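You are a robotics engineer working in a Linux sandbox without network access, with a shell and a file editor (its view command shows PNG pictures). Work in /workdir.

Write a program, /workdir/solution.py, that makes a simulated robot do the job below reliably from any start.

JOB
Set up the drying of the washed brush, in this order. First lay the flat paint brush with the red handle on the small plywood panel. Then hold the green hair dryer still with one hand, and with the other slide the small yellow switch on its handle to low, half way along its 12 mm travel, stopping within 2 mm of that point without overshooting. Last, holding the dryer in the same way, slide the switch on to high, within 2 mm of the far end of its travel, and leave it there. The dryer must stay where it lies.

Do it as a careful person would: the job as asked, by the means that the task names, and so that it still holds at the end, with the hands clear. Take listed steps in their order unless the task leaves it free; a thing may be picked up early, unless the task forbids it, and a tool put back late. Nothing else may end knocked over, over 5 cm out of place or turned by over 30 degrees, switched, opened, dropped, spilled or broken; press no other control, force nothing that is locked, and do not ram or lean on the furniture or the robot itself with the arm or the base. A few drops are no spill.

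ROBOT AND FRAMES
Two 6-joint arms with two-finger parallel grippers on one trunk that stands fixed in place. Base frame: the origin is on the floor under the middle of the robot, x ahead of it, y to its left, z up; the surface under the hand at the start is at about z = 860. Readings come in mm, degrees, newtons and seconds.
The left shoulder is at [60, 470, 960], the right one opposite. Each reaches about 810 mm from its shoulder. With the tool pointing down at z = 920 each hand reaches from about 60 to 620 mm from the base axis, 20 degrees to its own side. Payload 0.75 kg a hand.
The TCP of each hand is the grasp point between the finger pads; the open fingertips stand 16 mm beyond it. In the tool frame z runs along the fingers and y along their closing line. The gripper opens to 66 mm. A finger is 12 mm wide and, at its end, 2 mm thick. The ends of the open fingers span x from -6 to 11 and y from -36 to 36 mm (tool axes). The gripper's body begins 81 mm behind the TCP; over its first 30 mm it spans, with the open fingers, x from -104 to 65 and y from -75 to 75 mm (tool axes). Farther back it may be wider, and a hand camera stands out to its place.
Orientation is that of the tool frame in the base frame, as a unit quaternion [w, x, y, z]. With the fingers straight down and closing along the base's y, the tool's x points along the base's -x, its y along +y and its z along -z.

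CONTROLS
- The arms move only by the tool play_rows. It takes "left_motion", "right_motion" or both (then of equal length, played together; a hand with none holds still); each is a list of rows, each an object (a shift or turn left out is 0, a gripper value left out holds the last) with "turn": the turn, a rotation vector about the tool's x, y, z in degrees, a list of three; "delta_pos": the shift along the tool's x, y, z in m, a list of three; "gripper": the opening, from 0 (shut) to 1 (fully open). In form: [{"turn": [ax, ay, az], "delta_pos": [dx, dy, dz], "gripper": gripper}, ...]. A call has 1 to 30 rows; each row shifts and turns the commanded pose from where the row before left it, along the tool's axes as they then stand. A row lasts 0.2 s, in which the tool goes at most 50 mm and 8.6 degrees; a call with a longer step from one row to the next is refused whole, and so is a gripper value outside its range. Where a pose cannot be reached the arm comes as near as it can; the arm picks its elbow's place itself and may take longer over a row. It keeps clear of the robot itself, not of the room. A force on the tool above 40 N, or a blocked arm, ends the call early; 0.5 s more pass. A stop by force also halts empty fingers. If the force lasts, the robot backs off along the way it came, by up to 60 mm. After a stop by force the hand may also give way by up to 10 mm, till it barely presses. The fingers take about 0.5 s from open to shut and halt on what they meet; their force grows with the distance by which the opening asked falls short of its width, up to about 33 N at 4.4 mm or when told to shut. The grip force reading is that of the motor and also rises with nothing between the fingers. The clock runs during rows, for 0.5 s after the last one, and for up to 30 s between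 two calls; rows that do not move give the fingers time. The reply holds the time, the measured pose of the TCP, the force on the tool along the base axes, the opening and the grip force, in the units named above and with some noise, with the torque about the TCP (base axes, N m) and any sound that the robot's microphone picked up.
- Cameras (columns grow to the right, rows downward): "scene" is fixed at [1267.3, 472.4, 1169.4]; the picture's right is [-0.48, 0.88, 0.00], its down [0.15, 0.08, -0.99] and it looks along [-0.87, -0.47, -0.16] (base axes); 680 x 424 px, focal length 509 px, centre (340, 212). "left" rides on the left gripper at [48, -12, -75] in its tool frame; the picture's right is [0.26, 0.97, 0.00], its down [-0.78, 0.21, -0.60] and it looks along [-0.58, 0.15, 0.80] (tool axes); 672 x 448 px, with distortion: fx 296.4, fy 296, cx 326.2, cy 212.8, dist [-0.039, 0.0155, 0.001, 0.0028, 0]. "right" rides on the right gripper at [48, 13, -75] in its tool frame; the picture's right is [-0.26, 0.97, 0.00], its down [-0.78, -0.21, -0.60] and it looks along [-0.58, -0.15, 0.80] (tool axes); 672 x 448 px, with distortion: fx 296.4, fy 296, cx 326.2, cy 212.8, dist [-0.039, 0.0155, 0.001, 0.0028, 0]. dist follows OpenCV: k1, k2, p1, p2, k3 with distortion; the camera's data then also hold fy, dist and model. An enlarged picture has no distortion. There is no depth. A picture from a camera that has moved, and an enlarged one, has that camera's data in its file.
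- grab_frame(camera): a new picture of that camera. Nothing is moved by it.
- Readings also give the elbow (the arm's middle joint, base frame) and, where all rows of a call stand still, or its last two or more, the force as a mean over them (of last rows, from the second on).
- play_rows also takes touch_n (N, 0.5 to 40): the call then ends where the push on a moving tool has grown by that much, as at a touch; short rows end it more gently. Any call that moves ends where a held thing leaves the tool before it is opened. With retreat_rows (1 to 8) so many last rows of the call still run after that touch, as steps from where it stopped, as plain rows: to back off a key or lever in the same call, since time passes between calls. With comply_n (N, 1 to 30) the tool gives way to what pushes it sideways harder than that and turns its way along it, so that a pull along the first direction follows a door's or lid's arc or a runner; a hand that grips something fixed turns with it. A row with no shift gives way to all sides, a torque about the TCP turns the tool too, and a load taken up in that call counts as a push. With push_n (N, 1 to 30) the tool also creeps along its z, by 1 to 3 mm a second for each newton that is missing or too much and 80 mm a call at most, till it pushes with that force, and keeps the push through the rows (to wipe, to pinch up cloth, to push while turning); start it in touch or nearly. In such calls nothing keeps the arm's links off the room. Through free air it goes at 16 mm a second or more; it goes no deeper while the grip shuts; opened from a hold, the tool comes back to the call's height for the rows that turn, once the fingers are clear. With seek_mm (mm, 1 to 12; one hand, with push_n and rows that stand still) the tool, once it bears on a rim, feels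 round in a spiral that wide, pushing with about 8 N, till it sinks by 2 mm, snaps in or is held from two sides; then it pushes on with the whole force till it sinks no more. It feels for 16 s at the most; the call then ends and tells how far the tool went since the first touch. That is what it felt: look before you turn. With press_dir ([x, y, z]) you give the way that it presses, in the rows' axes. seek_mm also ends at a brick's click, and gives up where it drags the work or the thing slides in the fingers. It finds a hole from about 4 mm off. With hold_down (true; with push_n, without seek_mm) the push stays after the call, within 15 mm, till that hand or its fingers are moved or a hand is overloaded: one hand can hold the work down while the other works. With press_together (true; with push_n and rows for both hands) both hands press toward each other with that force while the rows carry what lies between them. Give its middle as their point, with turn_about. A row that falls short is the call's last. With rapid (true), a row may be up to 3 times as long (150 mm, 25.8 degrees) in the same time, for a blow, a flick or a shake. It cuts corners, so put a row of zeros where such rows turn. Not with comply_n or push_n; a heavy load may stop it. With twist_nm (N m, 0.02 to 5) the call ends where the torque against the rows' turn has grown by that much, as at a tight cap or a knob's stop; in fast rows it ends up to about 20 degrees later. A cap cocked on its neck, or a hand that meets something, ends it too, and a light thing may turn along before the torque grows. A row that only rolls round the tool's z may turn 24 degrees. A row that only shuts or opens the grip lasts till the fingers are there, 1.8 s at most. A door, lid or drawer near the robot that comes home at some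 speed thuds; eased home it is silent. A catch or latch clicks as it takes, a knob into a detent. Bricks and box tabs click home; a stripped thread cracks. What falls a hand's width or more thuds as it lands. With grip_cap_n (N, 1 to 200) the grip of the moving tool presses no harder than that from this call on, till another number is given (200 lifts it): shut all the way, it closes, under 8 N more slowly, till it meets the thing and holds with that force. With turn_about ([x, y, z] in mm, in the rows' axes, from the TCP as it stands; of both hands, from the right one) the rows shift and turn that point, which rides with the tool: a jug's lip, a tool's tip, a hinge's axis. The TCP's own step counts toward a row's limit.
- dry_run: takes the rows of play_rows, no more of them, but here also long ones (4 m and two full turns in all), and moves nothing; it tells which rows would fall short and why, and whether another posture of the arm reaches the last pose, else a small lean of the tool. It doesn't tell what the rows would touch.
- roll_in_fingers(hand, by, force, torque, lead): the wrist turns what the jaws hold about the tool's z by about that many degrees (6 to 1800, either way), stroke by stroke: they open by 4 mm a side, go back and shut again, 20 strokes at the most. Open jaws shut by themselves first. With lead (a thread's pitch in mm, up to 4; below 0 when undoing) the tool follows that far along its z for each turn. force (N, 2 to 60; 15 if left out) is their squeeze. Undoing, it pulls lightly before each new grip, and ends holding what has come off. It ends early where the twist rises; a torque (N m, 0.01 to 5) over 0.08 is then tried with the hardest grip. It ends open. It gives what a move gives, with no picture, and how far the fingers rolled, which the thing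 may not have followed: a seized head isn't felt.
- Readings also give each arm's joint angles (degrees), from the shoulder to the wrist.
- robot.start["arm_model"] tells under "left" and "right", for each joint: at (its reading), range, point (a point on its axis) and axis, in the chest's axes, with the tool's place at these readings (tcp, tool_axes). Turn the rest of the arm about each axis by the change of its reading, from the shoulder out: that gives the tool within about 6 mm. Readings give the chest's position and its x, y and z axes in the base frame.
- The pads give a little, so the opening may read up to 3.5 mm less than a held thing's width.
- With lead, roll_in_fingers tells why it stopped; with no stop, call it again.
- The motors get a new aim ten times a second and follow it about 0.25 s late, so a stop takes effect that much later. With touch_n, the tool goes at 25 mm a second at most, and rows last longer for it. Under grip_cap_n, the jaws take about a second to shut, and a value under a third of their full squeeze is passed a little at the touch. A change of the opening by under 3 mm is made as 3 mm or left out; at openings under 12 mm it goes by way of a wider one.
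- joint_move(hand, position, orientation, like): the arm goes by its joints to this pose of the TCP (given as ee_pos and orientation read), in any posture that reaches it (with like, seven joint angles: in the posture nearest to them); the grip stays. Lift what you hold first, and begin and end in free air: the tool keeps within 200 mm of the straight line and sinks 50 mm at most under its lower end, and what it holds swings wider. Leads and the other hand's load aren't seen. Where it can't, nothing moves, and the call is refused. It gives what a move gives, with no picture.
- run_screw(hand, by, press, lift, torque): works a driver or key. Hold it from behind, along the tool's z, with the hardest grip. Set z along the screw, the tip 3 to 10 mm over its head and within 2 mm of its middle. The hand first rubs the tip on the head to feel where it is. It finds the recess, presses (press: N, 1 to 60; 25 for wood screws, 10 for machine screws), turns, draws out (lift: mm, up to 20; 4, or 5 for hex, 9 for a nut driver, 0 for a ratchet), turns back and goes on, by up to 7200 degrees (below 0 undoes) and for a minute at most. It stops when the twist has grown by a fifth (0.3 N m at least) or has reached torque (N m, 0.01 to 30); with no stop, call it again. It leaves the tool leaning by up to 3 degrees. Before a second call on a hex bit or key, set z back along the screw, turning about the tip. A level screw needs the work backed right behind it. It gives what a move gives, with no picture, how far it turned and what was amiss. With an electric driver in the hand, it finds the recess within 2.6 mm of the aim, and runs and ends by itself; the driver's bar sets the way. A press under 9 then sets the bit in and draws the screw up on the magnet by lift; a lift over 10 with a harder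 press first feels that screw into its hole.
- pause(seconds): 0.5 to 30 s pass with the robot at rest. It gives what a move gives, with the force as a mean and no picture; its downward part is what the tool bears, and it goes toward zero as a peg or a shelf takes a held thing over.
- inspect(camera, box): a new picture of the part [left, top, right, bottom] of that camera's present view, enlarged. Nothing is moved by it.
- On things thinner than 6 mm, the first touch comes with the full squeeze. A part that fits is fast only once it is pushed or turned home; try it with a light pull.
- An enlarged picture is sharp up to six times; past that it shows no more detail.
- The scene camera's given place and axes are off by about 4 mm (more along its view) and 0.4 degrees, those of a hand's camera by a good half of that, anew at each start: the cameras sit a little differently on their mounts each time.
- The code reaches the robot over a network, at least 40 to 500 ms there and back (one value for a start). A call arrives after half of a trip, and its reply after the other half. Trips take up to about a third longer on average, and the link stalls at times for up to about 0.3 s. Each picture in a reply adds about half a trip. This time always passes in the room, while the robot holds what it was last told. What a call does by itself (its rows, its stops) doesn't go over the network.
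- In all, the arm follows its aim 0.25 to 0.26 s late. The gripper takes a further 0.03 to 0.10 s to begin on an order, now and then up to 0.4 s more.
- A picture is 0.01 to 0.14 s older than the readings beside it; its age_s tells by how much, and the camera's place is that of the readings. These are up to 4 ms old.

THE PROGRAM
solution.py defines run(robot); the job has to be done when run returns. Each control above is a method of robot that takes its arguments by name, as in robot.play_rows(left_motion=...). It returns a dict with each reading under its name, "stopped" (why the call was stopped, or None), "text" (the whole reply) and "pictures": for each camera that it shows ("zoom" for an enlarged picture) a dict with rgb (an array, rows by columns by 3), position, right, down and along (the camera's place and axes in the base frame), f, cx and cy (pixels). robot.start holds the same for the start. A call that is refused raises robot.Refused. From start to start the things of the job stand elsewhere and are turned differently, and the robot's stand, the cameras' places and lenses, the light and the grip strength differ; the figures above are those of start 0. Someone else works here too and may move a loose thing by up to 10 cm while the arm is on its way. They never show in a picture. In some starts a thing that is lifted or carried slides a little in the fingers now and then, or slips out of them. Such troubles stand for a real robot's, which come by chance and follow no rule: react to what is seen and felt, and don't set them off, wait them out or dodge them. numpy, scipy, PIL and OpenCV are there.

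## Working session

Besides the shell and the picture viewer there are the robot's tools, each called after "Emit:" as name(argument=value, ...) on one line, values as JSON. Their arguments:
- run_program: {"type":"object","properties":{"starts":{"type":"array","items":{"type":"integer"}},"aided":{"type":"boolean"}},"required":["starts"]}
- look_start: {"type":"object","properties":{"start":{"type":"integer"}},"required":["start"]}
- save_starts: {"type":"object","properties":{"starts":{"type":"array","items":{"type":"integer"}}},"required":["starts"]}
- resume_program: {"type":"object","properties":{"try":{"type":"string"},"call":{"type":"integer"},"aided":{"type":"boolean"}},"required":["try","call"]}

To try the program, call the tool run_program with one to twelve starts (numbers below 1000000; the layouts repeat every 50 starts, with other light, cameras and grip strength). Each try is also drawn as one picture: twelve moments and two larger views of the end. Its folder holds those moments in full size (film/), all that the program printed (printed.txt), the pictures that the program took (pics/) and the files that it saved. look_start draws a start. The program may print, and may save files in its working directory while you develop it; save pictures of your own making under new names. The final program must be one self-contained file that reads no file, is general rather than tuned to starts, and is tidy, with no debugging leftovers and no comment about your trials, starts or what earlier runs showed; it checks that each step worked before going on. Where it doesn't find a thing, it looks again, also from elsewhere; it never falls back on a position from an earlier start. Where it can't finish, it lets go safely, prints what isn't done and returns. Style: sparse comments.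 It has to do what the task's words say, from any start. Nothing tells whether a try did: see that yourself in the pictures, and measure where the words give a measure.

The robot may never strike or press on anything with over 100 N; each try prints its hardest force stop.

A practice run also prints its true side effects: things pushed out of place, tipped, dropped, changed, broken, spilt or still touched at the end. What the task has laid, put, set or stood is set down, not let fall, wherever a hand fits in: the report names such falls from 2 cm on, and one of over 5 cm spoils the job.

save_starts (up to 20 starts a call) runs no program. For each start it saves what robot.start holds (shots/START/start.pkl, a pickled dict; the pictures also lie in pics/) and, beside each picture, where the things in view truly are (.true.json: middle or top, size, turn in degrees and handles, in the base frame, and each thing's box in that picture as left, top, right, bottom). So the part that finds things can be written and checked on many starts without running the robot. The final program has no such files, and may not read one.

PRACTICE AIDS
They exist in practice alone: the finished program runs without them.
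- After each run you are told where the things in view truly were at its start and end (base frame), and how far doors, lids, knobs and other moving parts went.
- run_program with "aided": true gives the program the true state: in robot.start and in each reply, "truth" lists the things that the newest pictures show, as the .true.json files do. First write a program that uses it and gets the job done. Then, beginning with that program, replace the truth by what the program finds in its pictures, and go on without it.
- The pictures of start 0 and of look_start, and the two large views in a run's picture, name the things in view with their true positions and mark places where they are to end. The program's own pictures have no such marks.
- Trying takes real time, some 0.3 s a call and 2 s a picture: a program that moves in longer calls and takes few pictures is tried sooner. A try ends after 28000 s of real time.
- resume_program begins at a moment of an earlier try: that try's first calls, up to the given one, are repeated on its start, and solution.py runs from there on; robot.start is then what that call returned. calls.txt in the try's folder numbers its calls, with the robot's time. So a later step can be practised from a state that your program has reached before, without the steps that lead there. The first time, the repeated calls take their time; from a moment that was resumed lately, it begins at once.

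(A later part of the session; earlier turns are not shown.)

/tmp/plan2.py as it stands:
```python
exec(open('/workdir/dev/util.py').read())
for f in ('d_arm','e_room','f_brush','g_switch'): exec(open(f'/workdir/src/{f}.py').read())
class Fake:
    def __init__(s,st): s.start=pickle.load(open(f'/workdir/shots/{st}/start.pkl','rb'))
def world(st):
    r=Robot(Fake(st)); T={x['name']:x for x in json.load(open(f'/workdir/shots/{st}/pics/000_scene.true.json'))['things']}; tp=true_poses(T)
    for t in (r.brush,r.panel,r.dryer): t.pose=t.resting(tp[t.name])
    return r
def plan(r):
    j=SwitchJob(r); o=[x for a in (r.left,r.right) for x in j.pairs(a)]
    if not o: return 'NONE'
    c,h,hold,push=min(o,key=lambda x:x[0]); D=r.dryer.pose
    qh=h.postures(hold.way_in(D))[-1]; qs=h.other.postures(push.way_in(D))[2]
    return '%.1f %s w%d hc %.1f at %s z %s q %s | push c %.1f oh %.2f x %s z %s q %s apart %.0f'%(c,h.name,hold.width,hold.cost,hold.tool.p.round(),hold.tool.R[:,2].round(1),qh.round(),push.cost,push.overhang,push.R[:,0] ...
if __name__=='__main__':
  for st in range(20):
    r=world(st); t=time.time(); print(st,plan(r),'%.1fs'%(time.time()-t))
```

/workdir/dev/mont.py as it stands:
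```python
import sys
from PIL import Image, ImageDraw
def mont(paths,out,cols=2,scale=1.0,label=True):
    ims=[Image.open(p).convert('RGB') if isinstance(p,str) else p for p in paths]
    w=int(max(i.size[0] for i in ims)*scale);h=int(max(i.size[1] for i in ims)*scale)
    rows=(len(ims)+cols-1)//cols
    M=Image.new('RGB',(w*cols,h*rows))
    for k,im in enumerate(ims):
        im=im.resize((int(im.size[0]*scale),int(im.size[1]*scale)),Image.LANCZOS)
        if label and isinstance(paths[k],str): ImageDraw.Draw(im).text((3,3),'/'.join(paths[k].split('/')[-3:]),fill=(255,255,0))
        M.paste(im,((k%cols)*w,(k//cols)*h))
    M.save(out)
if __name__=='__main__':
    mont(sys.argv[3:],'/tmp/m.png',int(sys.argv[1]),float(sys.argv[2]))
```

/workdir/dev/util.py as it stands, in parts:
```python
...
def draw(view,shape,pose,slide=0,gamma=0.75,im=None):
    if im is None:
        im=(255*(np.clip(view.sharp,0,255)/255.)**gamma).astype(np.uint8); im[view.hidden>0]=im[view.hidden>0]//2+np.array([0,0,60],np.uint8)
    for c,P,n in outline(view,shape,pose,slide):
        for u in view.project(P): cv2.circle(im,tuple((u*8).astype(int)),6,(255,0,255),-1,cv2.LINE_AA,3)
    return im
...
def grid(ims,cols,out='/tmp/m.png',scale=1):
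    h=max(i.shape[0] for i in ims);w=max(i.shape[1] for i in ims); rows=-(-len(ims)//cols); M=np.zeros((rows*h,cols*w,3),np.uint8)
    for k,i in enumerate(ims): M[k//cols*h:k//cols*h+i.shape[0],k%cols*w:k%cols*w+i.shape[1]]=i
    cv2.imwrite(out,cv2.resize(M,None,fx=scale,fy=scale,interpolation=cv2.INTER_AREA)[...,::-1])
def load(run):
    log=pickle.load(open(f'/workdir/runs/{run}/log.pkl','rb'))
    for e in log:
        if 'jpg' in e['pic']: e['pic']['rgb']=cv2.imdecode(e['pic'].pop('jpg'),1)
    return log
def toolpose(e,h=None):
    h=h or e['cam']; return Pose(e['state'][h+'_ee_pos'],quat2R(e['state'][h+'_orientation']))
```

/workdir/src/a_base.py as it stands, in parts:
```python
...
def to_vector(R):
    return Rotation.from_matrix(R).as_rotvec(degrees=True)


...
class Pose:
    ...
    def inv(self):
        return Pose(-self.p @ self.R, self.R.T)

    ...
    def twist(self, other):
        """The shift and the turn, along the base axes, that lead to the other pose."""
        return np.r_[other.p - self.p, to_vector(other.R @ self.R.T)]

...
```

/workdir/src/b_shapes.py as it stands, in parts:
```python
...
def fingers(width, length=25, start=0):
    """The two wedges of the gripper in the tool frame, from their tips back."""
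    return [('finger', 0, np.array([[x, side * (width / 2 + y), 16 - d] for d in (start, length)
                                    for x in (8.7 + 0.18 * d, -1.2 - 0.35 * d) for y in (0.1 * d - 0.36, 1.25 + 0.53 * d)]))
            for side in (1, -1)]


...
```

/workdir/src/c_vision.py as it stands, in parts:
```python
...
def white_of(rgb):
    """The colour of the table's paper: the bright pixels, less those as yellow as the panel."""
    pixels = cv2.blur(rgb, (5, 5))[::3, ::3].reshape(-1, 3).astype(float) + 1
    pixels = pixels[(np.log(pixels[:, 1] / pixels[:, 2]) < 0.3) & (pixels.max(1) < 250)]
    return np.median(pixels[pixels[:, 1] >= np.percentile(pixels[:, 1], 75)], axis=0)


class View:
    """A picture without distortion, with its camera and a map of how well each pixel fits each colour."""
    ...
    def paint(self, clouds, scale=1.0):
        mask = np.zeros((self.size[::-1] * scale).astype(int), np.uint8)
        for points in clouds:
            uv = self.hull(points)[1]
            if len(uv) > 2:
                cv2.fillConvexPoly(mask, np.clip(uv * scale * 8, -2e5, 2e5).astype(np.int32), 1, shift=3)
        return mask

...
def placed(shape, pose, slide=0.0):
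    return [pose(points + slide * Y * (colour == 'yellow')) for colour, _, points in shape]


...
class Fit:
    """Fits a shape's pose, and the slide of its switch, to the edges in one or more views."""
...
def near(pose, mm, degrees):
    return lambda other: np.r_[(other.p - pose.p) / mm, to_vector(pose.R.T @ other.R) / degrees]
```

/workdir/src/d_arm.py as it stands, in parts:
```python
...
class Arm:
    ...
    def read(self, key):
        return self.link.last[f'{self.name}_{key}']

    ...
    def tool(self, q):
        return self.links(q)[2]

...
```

View /tmp/m.png

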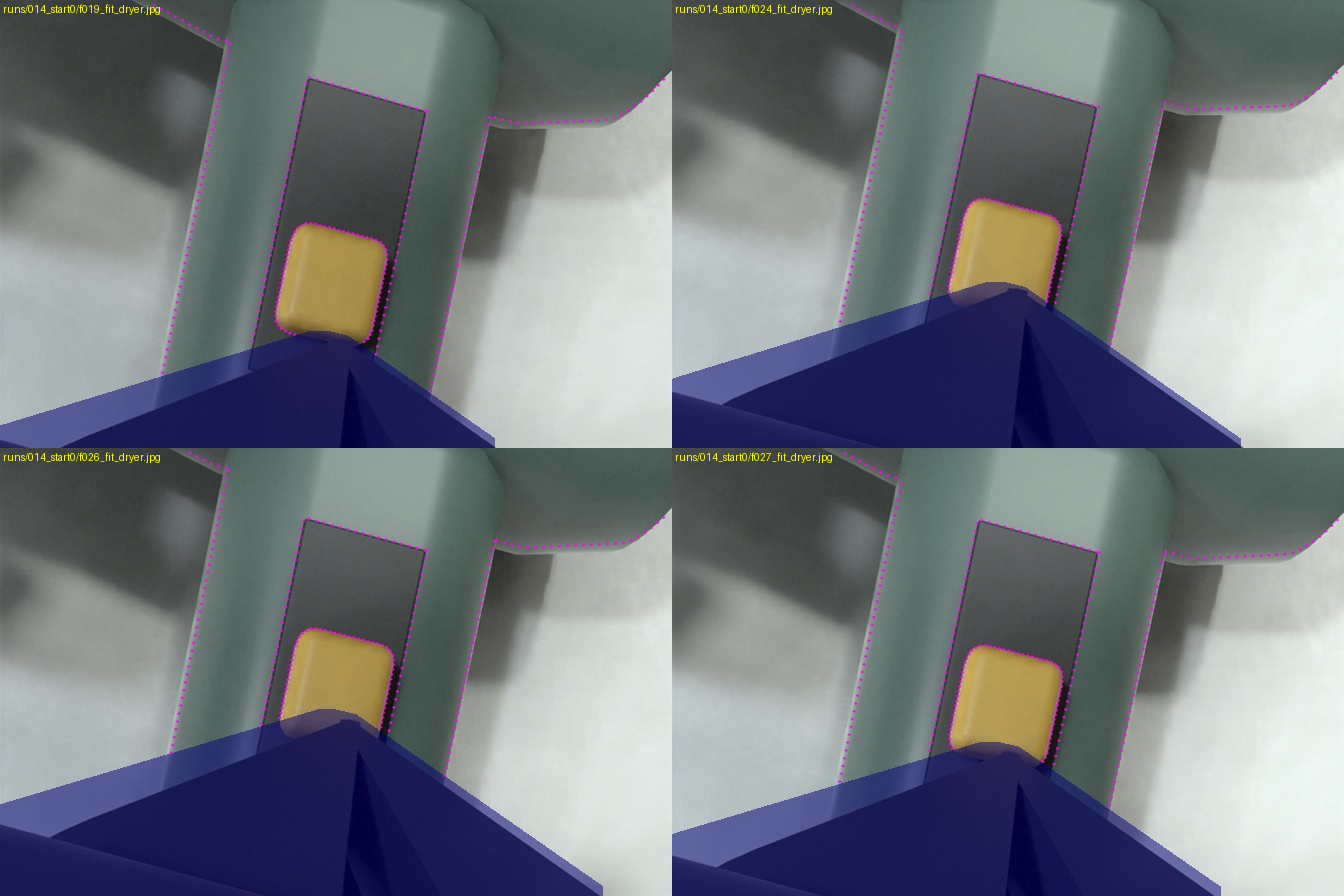

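```bash
cd /workdir; grep -E "^  f0" runs/014_start4/printed.txt | cut -c1-200 | head -30; python3 - <<'E'
import json
for st in range(0,20,3):
    T={x['name']:x for x in json.load(open(f'/workdir/shots/{st}/pics/000_scene.true.json'))['things']}
    print(st,[ (n,T[n].get('size')) for n in ('hair dryer','hair dryer switch','paint brush','plywood painting panel') if n in T])
E
cat > /tmp/z.py <<'E'
exec(open('/workdir/dev/util.py').read())
log=load(sys.argv[1]); 
ims=[]
for e in log:
    if e['zoom']: ims.append((e['state']['clock'],e['truth']['hair dryer switch']['now'],e['pic']['rgb']))
sel=[int(a) for a in sys.argv[2:]]
print([(i,round(t),s) for i,(t,s,_) in enumerate(ims)])
if sel: grid([(255*(ims[i][2]/255.)**0.6).astype(np.uint8) for i in sel],2)
E
python3 /tmp/z.py 014_start4 8 18 25 27
```

```text
  f001 c1 find dryer [414.9 -69.8 915. ] -117.8 up [8.9 8. ] err [ 6.   2.7  6.6 -0.1 -0.3  1.5] {'yellow': (12, 0.92), 'plate': (13, 0.57), 'green': (157, 0.91)}
  f002 c1 find panel [438.8 289.  880.8] -18.4 up [ 0.3 -0.1] err [   3.8   -1.     2.8    0.5   -0.3 -179.4] {'wood': (82, 0.99)}
  f003 c1 find brush [ 571.4 -327.6  867.8] -125.8 up [ 0.7 -0.1] err [ 10.4 -24.6  -0.2  -0.5   0.5   0.2] {'red': (64, 0.93), 'bristle': (15, 0.52)}
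  f004 c6 find panel [428.6 293.8 876.9] -17.3 up [ 0.5 -0.8] err [  -6.4    3.8   -1.1    0.4   -1.4 -178.3] {'wood': (68, 0.97)}
  f005 c7 find dryer [414.8 -72.5 914.2] -118.0 up [9.  8.1] err [ 6.   0.1  5.8 -0.2 -0.4  1.3] {'yellow': (10, 0.77), 'plate': (13, 0.57), 'green': (154, 0.9)}
  f006 c10 find dryer [413.8 -83.8 903.3] -120.3 up [10.9 11.9] err [  4.9 -11.2  -5.1  -3.9  -2.8  -0.3] {'yellow': (28, 1.0), 'plate': (58, 0.94), 'green': (109, 0.95)}
  f007 c13 find dryer [409.1 -68.6 904.7] -115.7 up [9.1 6.4] err [ 0.2  4.  -3.7  0.5  1.1  3.3] {'yellow': (29, 1.0), 'plate': (61, 0.94), 'green': (161, 0.99)}
  f008 c16 fit dryer [400.1 -56.3 910.6] -118.2 up [8.4 7.7] err [-8.8 16.2  2.1  0.6 -0.3  1.1] {'green': (22, 0.55)}
  f009 c21 find dryer [414.9 -72.5 914.1] -118.1 up [9.  8.1] err [ 6.   0.   5.7 -0.3 -0.4  1.2] {'yellow': (11, 0.85), 'plate': (13, 0.59), 'green': (150, 0.87)}
  f010 c23 find dryer [400.8 -57.4 906.6] -119.0 up [8.5 7.9] err [-8.1 15.2 -1.9  0.3 -0.4  0.3] {'yellow': (28, 1.0), 'plate': (54, 0.92), 'green': (136, 0.96)}
  f011 c26 find dryer [399.7 -60.8 906.2] -118.6 up [7.8 6.3] err [-9.2 11.8 -2.2  1.7  0.6  0.5] {'yellow': (26, 1.0), 'plate': (53, 0.93), 'green': (133, 0.9)}
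  f012 c28 fit dryer [401.6 -54.6 910.3] -118.5 up [8.3 7.8] err [-7.3 18.   1.9  0.5 -0.5  0.7] {'green': (22, 0.56)}
  f013 c33 find dryer [414.9 -72.2 914.3] -118.1 up [9.  8.1] err [ 6.   0.4  5.8 -0.2 -0.4  1.2] {'yellow': (11, 0.85), 'plate': (12, 0.52), 'green': (155, 0.9)}
  f014 c35 find dryer [401.5 -56.7 906.2] -119.0 up [8.3 7.9] err [-7.4 15.8 -2.3  0.5 -0.6  0.2] {'yellow': (28, 1.0), 'plate': (54, 0.92), 'green': (133, 0.97)}
  f015 c38 find dryer [401.8 -58.1 906.6] -118.7 up [7.6 6.6] err [-7.1 14.4 -1.8  1.8  0.3  0.3] {'yellow': (26, 1.0), 'plate': (52, 0.9), 'green': (124, 0.85)}
  f016 c40 fit dryer [410.7 -59.1 911.4] -118.7 up [8.1 7.8] err [ 1.9 13.5  3.   0.7 -0.6  0.6] {'green': (28, 0.8)}
  f017 c44 fit dryer [410.3 -60.3 912.7] -118.6 up [8.2 7.7] err [ 1.4 12.3  4.3  0.7 -0.4  0.7] {'green': (51, 0.94)}
  f018 c53 fit dryer [401.6 -59.6 907.1] -118.9 up [9.  7.5] err [-8.3 13.  -1.4  0.1  0.2  0.3] {'yellow': (49, 1.0), 'plate': (56, 1.0), 'green': (24, 0.92)}
  f062 c171 find dryer [416.4 -72.9 914.6] -118.4 up [9.1 8.2] err [ 5.5  0.7  6.1 -0.3 -0.5  0.9] {'yellow': (13, 1.0), 'plate': (13, 0.57), 'green': (161, 0.94)}
  f063 c173 find dryer [402.8 -57.7 906.4] -119.3 up [8.4 8. ] err [-8.1 15.9 -2.   0.4 -0.5 -0.1] {'yellow': (28, 1.0), 'plate': (56, 0.95), 'green': (135, 0.99)}
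  f064 c176 find dryer [403.3 -58.7 906.2] -119.1 up [8.  7.1] err [-7.6 14.9 -2.2  1.1  0.1  0.1] {'yellow': (26, 1.0), 'plate': (51, 0.88), 'green': (132, 0.92)}
  f065 c178 fit dryer [412.6 -59.9 911.4] -119.2 up [8.  7.7] err [ 1.7 13.7  2.9  0.9 -0.5  0. ] {'green': (32, 0.91)}
  f066 c182 fit dryer [410.6 -60.7 912.2] -119.1 up [8.1 7.6] err [-0.3 12.9  3.7  0.8 -0.4  0.1] {'green': (56, 1.0)}
  f067 c189 fit dryer [401.8 -60.6 904.2] -118.6 up [8.3 7.7] err [-9.  14.  -4.2  0.6 -0.3  0.6] {'yellow': (50, 1.0), 'plate': (57, 0.98), 'green': (24, 0.86)}
0 [('hair dryer', [170.0, 212.0, 80.0]), ('hair dryer switch', None), ('paint brush', [220.0, 51.0, 17.0]), ('plywood painting panel', [250.0, 200.0, 18.0])]
3 [('hair dryer', [170.0, 212.0, 80.0]), ('hair dryer switch', None), ('paint brush', [220.0, 51.0, 17.0]), ('plywood painting panel', [250.0, 200.0, 18.0])]
6 [('hair dryer', [170.0, 212.0, 80.0]), ('hair dryer switch', None), ('paint brush', [220.0, 51.0, 17.0]), ('plywood painting panel', [250.0, 200.0, 18.0])]
9 [('hair dryer', [170.0, 212.0, 80.0]), ('hair dryer switch', None), ('paint brush', [220.0, 51.0, 17.0]), ('plywood painting panel', [250.0, 200.0, 18.0])]
12 [('hair dryer', [170.0, 212.0, 80.0]), ('hair dryer switch', None), ('paint brush', [220.0, 51.0, 17.0]), ('plywood painting panel', [250.0, 200.0, 18.0])]
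15 [('hair dryer', [170.0, 212.0, 80.0]), ('hair dryer switch', None), ('paint brush', [220.0, 51.0, 17.0]), ('plywood painting panel', [250.0, 200.0, 18.0])]
18 [('hair dryer', [170.0, 212.0, 80.0]), ('paint brush', [220.0, 51.0, 17.0]), ('plywood painting panel', [250.0, 200.0, 18.0])]
[(0, 121, -0.0), (1, 124, -0.0), (2, 126, -0.0), (3, 128, -0.0), (4, 131, -0.0), (5, 134, -0.0), (6, 134, -0.0), (7, 135, -0.0), (8, 137, -0.0), (9, 138, -0.0), (10, 139, 0.0), (11, 140, -0.0), (12, 141, 0.0), (13, 142, 0.0), (14, 143, 0.0), (15, 144, 0.2), (16, 145, 0.1), (17, 146, 0.1), (18, 147, 0.1), (19, 148, 0.2), (20, 150, 0.2), (21, 153, 0.7), (22, 154, 0.9), (23, 155, 0.5), (24, 157, 1.3), (25, 158, 2.6), (26, 159, 3.5), (27, 160, 6.8), (28, 164, 6.9), (29, 167, 6.9), (30, 168, 6.9), (31, 169, 6.9), (32, 171, 6.9), (33, 172, 6.9), (34, 173, 6.9), (35, 174, 6.9), (36, 176, 6.9), (37, 177, 6.9), (38, 178, 6.9), (39, 179, 6.9), (40, 180, 6.9), (41, 181, 6.9), (42, 185, 6.9), (43, 241, 6.9), (44, 244, 6.9), (45, 249, 6.9), (46, 251, 6.9), (47, 256, 6.9), (48, 262, 6.9), (49, 263, 6.9), (50, 264, 6.9), (51, 265, 6.9), (52, 266, 6.9), (53, 267, 6.9), (54, 269, 6.9), (55, 270, 6.9), (56, 270, 6.9), (57, 271, 6.9), (58, 272, 6.9), (59, 273, 6.9), (60, 274, 8.0), (61, 275, 11.9), (62, 279, 12.0)]
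```

View /tmp/m.png

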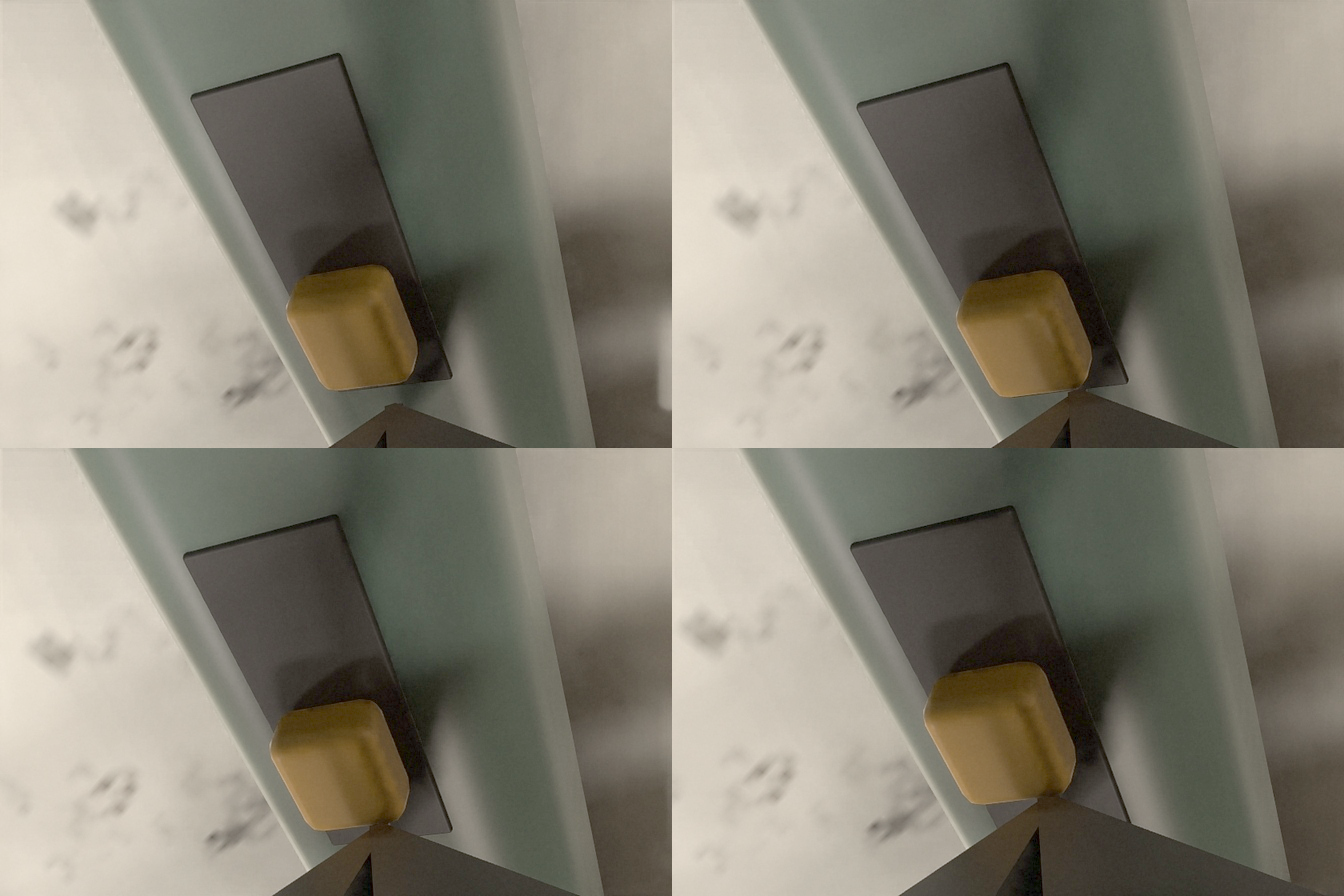

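```bash
cd /workdir; ls runs/014_start2/f0* | tail -32 | head -3;  python3 dev/mont.py 2 1 runs/014_start4/f037* runs/014_start4/f045* runs/014_start2/f022* runs/014_start2/f028*
```

```text
runs/014_start2/f004_find_panel.jpg
runs/014_start2/f005_find_dryer.jpg
runs/014_start2/f006_find_dryer.jpg
```

View /tmp/m.png

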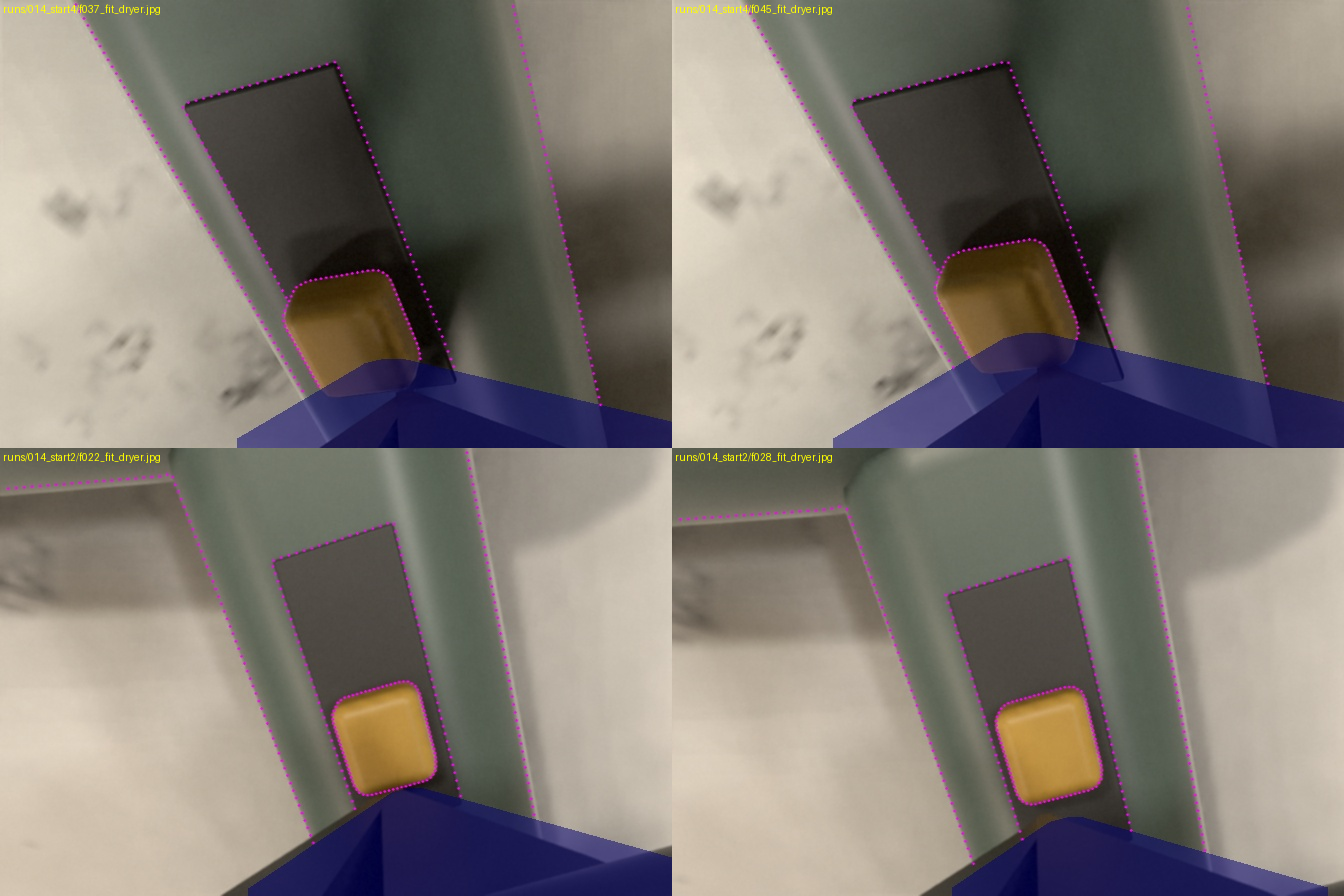

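```bash
cd /workdir; cat > /tmp/cal2.py <<'E'
exec(open('/tmp/plan2.py').read().split("if __name__")[0])
st=int(sys.argv[2]); hand=sys.argv[3]
log=load(sys.argv[1]); S=pickle.load(open(f'/workdir/shots/{st}/start.pkl','rb'))
white=white_of(S['pictures'][hand]['rgb'])
E=[dict(cam=hand,zoom=False,pic=S['pictures'][hand],state=S)]+[e for e in log if e['cam']==hand]
ims=[]
for i,e in enumerate(E):
    w=e['state'][hand+'_gripper_width']; T=toolpose(e); v=View(e['pic'],white)
    lens=T.inv@v.camera
    if e['zoom'] and i%8: continue
    pose=T
    for reaches in ((8,5,3),(2,1,1)):
        v.hidden=v.paint(placed(fingers(w,62,22),pose))
        f=Fit([v],fingers(w),pose,near(T,4,0.05),reaches); pose=f.pose
    print(i,e['zoom'],w,'lens',lens.p,'mount',-T.inv(pose.p),f.count,f.share, e['pic'].get('age_s'))
    if len(ims)<6 and w>60:
        v.hidden[:]=0; im=draw(v,fingers(w),pose); ims.append(cv2.resize(im[150:300,130:470],None,fx=2.5,fy=2.5))
grid(ims,2)
E
python3 /tmp/cal2.py 014_start2 2 right;python3 /tmp/cal2.py 014_start4 4 right; python3 /tmp/cal2.py 014_start2 2 right >/dev/null
```

```text
0 False 65.9 lens [ 46.32  13.74 -75.01] mount [-0.06  0.49 -0.85] {'finger': 50} {'finger': 0.5952380952380952} 0.076
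1 False 65.9 lens [ 47.08  14.76 -75.06] mount [-0.82 -0.52 -0.62] {'finger': 63} {'finger': 0.7411764705882353} 0.101
2 False 65.9 lens [ 48.87  14.25 -74.81] mount [-2.13 -0.18 -2.3 ] {'finger': 21} {'finger': 0.23076923076923078} 0.081
3 False 0.0 lens [ 49.58  12.12 -75.04] mount [-3.38  0.86 -1.24] {'finger': 15} {'finger': 0.38461538461538464} 0.101
8 True 0.0 lens [ 49.55  12.01 -75.1 ] mount [-3.13  1.05 -1.12] {'finger': 3} {'finger': 0.12} 0.091
16 True 0.0 lens [ 49.7   12.38 -74.54] mount [-3.16  1.06 -1.13] {'finger': 3} {'finger': 0.11538461538461539} 0.078
24 True 0.0 lens [ 49.    12.48 -75.03] mount [-2.59  0.87 -0.92] {'finger': 6} {'finger': 0.18181818181818182} 0.097
0 False 66.1 lens [ 49.58  12.26 -74.97] mount [-1.36  1.58 -2.56] {'finger': 85} {'finger': 0.9770114942528736} 0.048
1 False 66.1 lens [ 45.56  12.32 -75.59] mount [ 2.54  1.35 -2.07] {'finger': 82} {'finger': 0.9534883720930233} 0.03
2 False 66.1 lens [ 46.03  12.08 -75.09] mount [ 2.35  1.57 -2.39] {'finger': 85} {'finger': 0.9770114942528736} 0.023
3 False 66.1 lens [ 46.12  12.39 -75.59] mount [ 2.    1.32 -2.03] {'finger': 87} {'finger': 1.0} 0.036
4 False 0.0 lens [ 46.1   13.46 -75.09] mount [ 1.03 -0.36  0.38] {'finger': 8} {'finger': 0.25806451612903225} 0.047
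8 True 0.0 lens [ 46.33  14.06 -74.84] mount [ 1.29 -0.17  0.52] {'finger': 17} {'finger': 0.53125} 0.032
16 True 0.0 lens [ 46.35  13.95 -74.92] mount [ 1.01 -0.1   0.41] {'finger': 6} {'finger': 0.23076923076923078} 0.048
24 True 0.0 lens [ 46.25  13.53 -75.05] mount [1.29 0.51 0.62] {'finger': 7} {'finger': 0.2692307692307692} 0.023
32 True 0.0 lens [ 46.44  13.69 -75.1 ] mount [1.12 0.34 0.52] {'finger': 16} {'finger': 0.42105263157894735} 0.049
40 True 0.0 lens [ 46.44  13.76 -74.91] mount [1.12 0.38 0.53] {'finger': 9} {'finger': 0.32142857142857145} 0.042
48 False 65.7 lens [ 45.82  12.19 -75.75] mount [ 2.12  1.25 -1.39] {'finger': 84} {'finger': 0.9767441860465116} 0.042
49 False 0.0 lens [ 46.22  14.16 -75.27] mount [ 1.18 -0.42  0.43] {'finger': 9} {'finger': 0.28125} 0.044
56 True 0.0 lens [ 46.24  14.11 -75.35] mount [ 1.39 -0.05  0.58] {'finger': 7} {'finger': 0.2692307692307692} 0.043
64 True 0.0 lens [ 46.33  13.76 -74.8 ] mount [1.09 0.27 0.5 ] {'finger': 13} {'finger': 0.3611111111111111} 0.048
```

View /tmp/m.png

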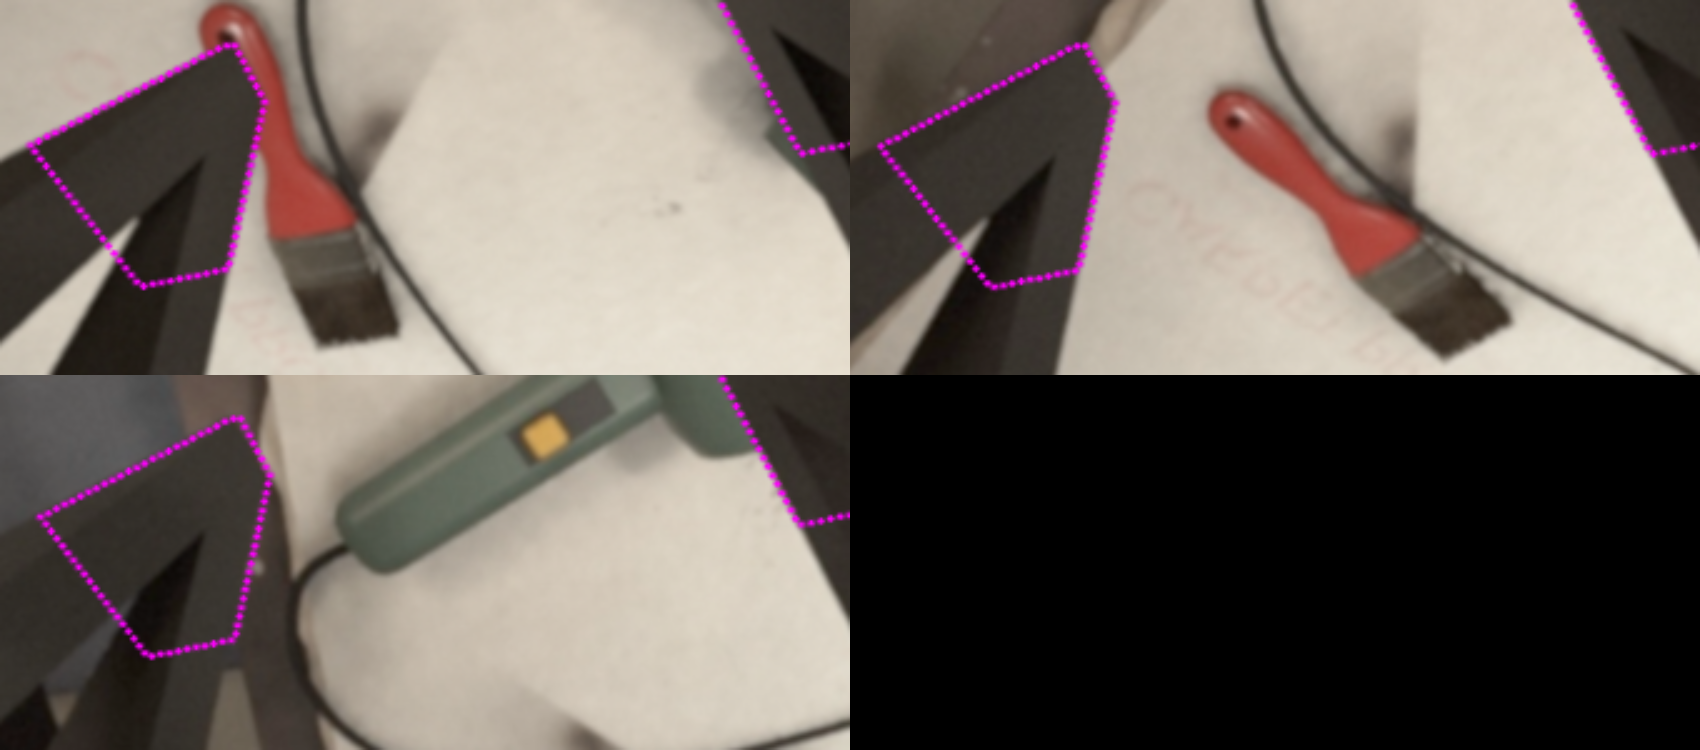

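```bash
cd /workdir; cat > /tmp/cal3.py <<'E'
exec(open('/tmp/plan2.py').read().split("if __name__")[0])
st=int(sys.argv[2]); r=world(st)
log=load(sys.argv[1]); S=pickle.load(open(f'/workdir/shots/{st}/start.pkl','rb'))
for arm in (r.left,r.right):
  hand=arm.name
  E=[dict(cam=hand,zoom=False,pic=S['pictures'][hand],state=S)]+[e for e in log if e['cam']==hand]
  for i,e in enumerate(E):
    if e['zoom'] and i%8: continue
    r.link.last=e['state']; T=toolpose(e); p=e['pic']
    C=Pose(p['position'],Rotation.from_matrix(np.column_stack([p['right'],p['down'],p['along']])).as_matrix())
    FK=arm.tool(arm.joints); a=T.inv@C; b=FK.inv@C
    print(hand,i,int(e['zoom']),'lens/T',a.p,to_vector(a.R),'lens/FK',b.p,to_vector(b.R),'T-FK',FK.twist(T),'T',T.p.round(), round(p['f']),round(p['cx']),round(p['cy']))
E
python3 /tmp/cal3.py 014_start2 2;python3 /tmp/cal3.py 014_start4 4
```

```text
left 0 0 lens/T [ 48.37 -12.5  -74.87] [-31.28 -23.98  72.43] lens/FK [ 48.54 -11.85 -76.  ] [-31.16 -24.02  72.43] T-FK [-0.21  0.47  1.08 -0.11  0.04 -0.01] T [ 289.   28. 1090.] 296 326 213
left 1 0 lens/T [ 48.17 -12.56 -74.4 ] [-31.18 -23.97  72.46] lens/FK [ 48.66 -12.38 -75.5 ] [-31.15 -24.03  72.44] T-FK [-0.33  0.3   1.12 -0.06  0.   -0.01] T [ 289.   27. 1090.] 296 326 213
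left 2 0 lens/T [ 47.84 -11.82 -74.51] [-31.16 -23.87  72.46] lens/FK [ 48.17 -12.02 -74.95] [-31.19 -24.01  72.4 ] T-FK [-0.1  -0.29  0.54 -0.04 -0.13  0.02] T [ 399.  305. 1149.] 296 326 213
left 3 0 lens/T [ 47.17 -12.28 -75.13] [-31.06 -23.95  72.49] lens/FK [ 47.18 -12.1  -75.85] [-31.2  -23.94  72.41] T-FK [-0.56  0.38  0.58  0.06  0.12  0.06] T [ 378.  -30. 1095.] 296 326 213
left 4 0 lens/T [ 46.73 -12.46 -75.19] [-31.13 -23.92  72.55] lens/FK [ 46.15 -12.96 -75.57] [-31.28 -24.07  72.32] T-FK [-0.19  1.04 -0.14  0.16  0.21  0.12] T [440.  53. 945.] 296 326 213
left 5 0 lens/T [ 47.01 -12.56 -75.12] [-31.34 -24.13  72.48] lens/FK [ 47.13 -12.17 -76.  ] [-31.21 -24.06  72.44] T-FK [-0.3   0.12  0.82 -0.08 -0.08  0.1 ] T [451.  14. 917.] 296 326 213
right 0 0 lens/T [ 46.32  13.74 -75.01] [-25.65 -33.27 100.88] lens/FK [ 46.75  13.66 -75.17] [-25.67 -33.33 100.85] T-FK [-0.36 -0.11  0.21 -0.03 -0.05  0.01] T [ 338. -248. 1092.] 296 326 213
right 1 0 lens/T [ 47.08  14.76 -75.06] [-25.62 -33.32 100.93] lens/FK [ 47.34  14.09 -75.93] [-25.76 -33.31 100.93] T-FK [-0.38 -0.41  0.93  0.02 -0.12  0.02] T [ 338. -247. 1092.] 296 326 213
right 2 0 lens/T [ 48.87  14.25 -74.81] [-25.6  -33.31 100.9 ] lens/FK [ 48.45  14.17 -75.46] [-25.65 -33.3  100.96] T-FK [-0.04 -0.55  0.57 -0.01 -0.05 -0.06] T [ 394.  -98. 1079.] 296 326 213
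right 3 0 lens/T [ 49.58  12.12 -75.04] [-25.5  -33.32 100.82] lens/FK [ 49.23  12.42 -75.6 ] [-25.56 -33.43 100.92] T-FK [-0.46 -0.37  0.56 -0.02  0.07 -0.13] T [ 387. -154. 1013.] 296 326 213
right 8 1 lens/T [ 49.55  12.01 -75.1 ] [-25.63 -33.26 100.93] lens/FK [ 49.43  11.97 -75.33] [-25.64 -33.38 100.82] T-FK [-0.33 -0.02  0.25  0.03  0.12  0.08] T [ 424. -158.  924.] 636 406 471
right 16 1 lens/T [ 49.7   12.38 -74.54] [-25.62 -33.51 100.79] lens/FK [ 49.4   12.43 -75.4 ] [-25.61 -33.45 100.9 ] T-FK [-0.34 -0.17  0.76 -0.02 -0.07 -0.09] T [ 430. -156.  925.] 683 411 505
right 24 1 lens/T [ 49.    12.48 -75.03] [-25.48 -33.4  100.77] lens/FK [ 48.47  12.14 -75.1 ] [-25.77 -33.51 100.84] T-FK [-0.89 -0.24  0.06 -0.2   0.15 -0.12] T [ 432. -155.  924.] 698 407 516
left 0 0 lens/T [ 47.82 -13.2  -74.68] [-31.13 -24.13  72.38] lens/FK [ 47.82 -13.03 -74.87] [-31.18 -24.08  72.42] T-FK [-0.    0.25  0.2   0.07  0.01 -0.01] T [ 284.   60. 1090.] 296 326 213
left 1 0 lens/T [ 47.23 -13.21 -74.82] [-31.14 -23.97  72.47] lens/FK [ 47.69 -13.24 -75.3 ] [-31.13 -24.21  72.38] T-FK [-0.3  -0.09  0.6  -0.22 -0.08  0.02] T [ 284.   60. 1090.] 296 326 213
left 2 0 lens/T [ 47.8  -13.29 -74.95] [-31.04 -24.03  72.54] lens/FK [ 48.04 -13.06 -74.75] [-31.16 -24.    72.34] T-FK [-0.23  0.44 -0.13  0.05 -0.07  0.21] T [ 374.  266. 1150.] 296 326 213
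left 3 0 lens/T [ 48.13 -12.42 -74.35] [-31.04 -23.86  72.36] lens/FK [ 48.13 -12.22 -74.8 ] [-31.17 -23.89  72.43] T-FK [-0.43  0.29  0.34  0.1   0.08 -0.09] T [ 379.   16. 1094.] 296 326 213
left 4 0 lens/T [ 47.67 -11.86 -74.16] [-31.15 -23.96  72.48] lens/FK [ 47.84 -12.58 -74.84] [-31.2  -23.89  72.43] T-FK [-0.    0.78  0.5  -0.08  0.03  0.01] T [283.   5. 929.] 296 326 213
left 5 0 lens/T [ 47.61 -12.03 -74.6 ] [-31.13 -23.84  72.51] lens/FK [ 47.51 -12.34 -74.87] [-31.26 -23.86  72.38] T-FK [-0.24  0.33  0.19 -0.04  0.16  0.05] T [ 419.   48. 1084.] 296 326 213
left 6 0 lens/T [ 47.45 -12.01 -74.57] [-31.08 -23.87  72.44] lens/FK [ 47.45 -12.52 -74.74] [-31.22 -23.9   72.36] T-FK [-0.09  0.45  0.03 -0.05  0.14 -0.02] T [284.   4. 931.] 296 326 213
left 7 0 lens/T [ 47.69 -11.93 -74.39] [-31.2  -23.87  72.48] lens/FK [ 47.35 -12.06 -74.49] [-31.27 -23.95  72.43] T-FK [-0.42  0.29 -0.07  0.03  0.1  -0.01] T [ 418.   43. 1086.] 296 326 213
left 8 0 lens/T [ 47.65 -11.91 -74.19] [-31.16 -23.9   72.45] lens/FK [ 47.34 -12.2  -74.85] [-31.28 -23.9   72.46] T-FK [-0.64  0.54  0.17 -0.03  0.08 -0.07] T [286.   1. 930.] 296 326 213
left 9 0 lens/T [ 47.76 -12.08 -74.49] [-31.18 -23.9   72.43] lens/FK [ 47.58 -12.39 -75.11] [-31.25 -23.87  72.32] T-FK [-0.46  0.47  0.27 -0.08  0.09  0.04] T [324. -22. 910.] 296 326 213
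left 10 0 lens/T [ 47.71 -11.84 -74.43] [-31.22 -23.88  72.53] lens/FK [ 47.34 -12.29 -74.8 ] [-31.28 -23.9   72.35] T-FK [-0.37  0.59  0.08  0.    0.13  0.13] T [ 419.   42. 1085.] 296 326 213
left 11 0 lens/T [ 47.41 -12.01 -74.34] [-31.13 -23.95  72.48] lens/FK [ 46.89 -12.54 -74.58] [-31.16 -24.02  72.48] T-FK [-0.35  0.75 -0.35  0.06  0.05 -0.02] T [288.   0. 932.] 296 326 213
left 12 0 lens/T [ 47.52 -12.07 -74.28] [-31.14 -23.8   72.47] lens/FK [ 47.48 -12.21 -74.63] [-31.21 -23.93  72.45] T-FK [-0.34  0.4   0.11  0.08  0.11 -0.02] T [327. -24. 911.] 296 326 213
right 0 0 lens/T [ 49.58  12.26 -74.97] [-25.68 -33.46 100.74] lens/FK [ 49.7   12.47 -75.22] [-25.66 -33.58 100.82] T-FK [-0.07  0.03  0.31 -0.05 -0.05 -0.11] T [ 230. -677. 1086.] 296 326 213
right 1 0 lens/T [ 45.56  12.32 -75.59] [-25.75 -33.27 100.91] lens/FK [ 45.5   12.63 -76.25] [-25.71 -33.32 100.84] T-FK [-0.11 -0.36  0.62  0.06  0.02  0.06] T [ 450.  -83. 1071.] 296 326 213
right 2 0 lens/T [ 46.03  12.08 -75.09] [-25.89 -33.42 100.77] lens/FK [ 45.5   12.29 -75.87] [-25.87 -33.33 100.81] T-FK [-0.48 -0.47  0.59 -0.03 -0.07 -0.03] T [ 460.  -99. 1069.] 296 326 213
right 3 0 lens/T [ 46.12  12.39 -75.59] [-25.71 -33.31 100.82] lens/FK [ 45.65  13.01 -75.71] [-25.86 -33.32 100.88] T-FK [-0.38 -0.87  0.03 -0.11  0.08 -0.06] T [ 457. -100. 1070.] 296 326 213
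right 4 0 lens/T [ 46.1   13.46 -75.09] [-25.63 -33.26 100.91] lens/FK [ 45.79  13.74 -75.62] [-25.67 -33.36 100.83] T-FK [-0.5  -0.04  0.61  0.1   0.04  0.06] T [ 388.  -80. 1008.] 296 326 213
right 8 1 lens/T [ 46.33  14.06 -74.84] [-25.75 -33.32 100.83] lens/FK [ 46.01  14.36 -75.36] [-25.67 -33.32 100.82] T-FK [-0.31 -0.14  0.49  0.02 -0.07 -0.01] T [385. -63. 924.] 612 441 454
right 16 1 lens/T [ 46.35  13.95 -74.92] [-25.62 -33.22 100.92] lens/FK [ 46.16  14.6  -75.5 ] [-25.76 -33.31 100.87] T-FK [-0.65 -0.49  0.69  0.07  0.13  0.04] T [394. -70. 923.] 805 441 578
right 24 1 lens/T [ 46.25  13.53 -75.05] [-25.71 -33.29 100.88] lens/FK [ 45.58  13.97 -75.72] [-25.65 -33.37 100.78] T-FK [-0.75 -0.04  0.74  0.1  -0.05  0.06] T [398. -69. 925.] 828 405 579
right 32 1 lens/T [ 46.44  13.69 -75.1 ] [-25.64 -33.28 100.92] lens/FK [ 46.23  14.37 -75.39] [-25.72 -33.35 100.95] T-FK [-0.59 -0.46  0.34  0.03  0.09 -0.04] T [403. -73. 925.] 943 405 559
right 40 1 lens/T [ 46.44  13.76 -74.91] [-25.66 -33.4  100.87] lens/FK [ 46.29  14.32 -75.54] [-25.72 -33.33 100.91] T-FK [-0.42 -0.56  0.58 -0.07  0.05 -0.  ] T [398. -69. 925.] 829 408 576
right 48 0 lens/T [ 45.82  12.19 -75.75] [-25.77 -33.24 100.77] lens/FK [ 45.65  13.09 -75.9 ] [-25.77 -33.29 100.89] T-FK [ 0.04 -0.83  0.11  0.01  0.04 -0.12] T [ 457. -100. 1071.] 296 326 213
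right 49 0 lens/T [ 46.22  14.16 -75.27] [-25.58 -33.25 100.85] lens/FK [ 46.57  14.47 -76.  ] [-25.57 -33.33 100.86] T-FK [ 0.17 -0.4   0.74  0.06  0.01 -0.04] T [ 390.  -80. 1010.] 296 326 213
right 56 1 lens/T [ 46.24  14.11 -75.35] [-25.67 -33.28 100.89] lens/FK [ 46.    14.33 -75.62] [-25.76 -33.29 100.87] T-FK [-0.44 -0.11  0.32  0.    0.08  0.04] T [398. -70. 925.] 792 409 568
right 64 1 lens/T [ 46.33  13.76 -74.8 ] [-25.6  -33.32 100.91] lens/FK [ 46.27  14.28 -75.5 ] [-25.69 -33.36 100.86] T-FK [-0.44 -0.46  0.73  0.03  0.07  0.05] T [402. -74. 927.] 877 406 554
```

```bash
cd /workdir; python3 dev/mont.py 2 1 runs/014_start4/f008* runs/014_start4/f016* runs/014_start4/f017* runs/014_start4/f018*
```

```text
(no output)
```

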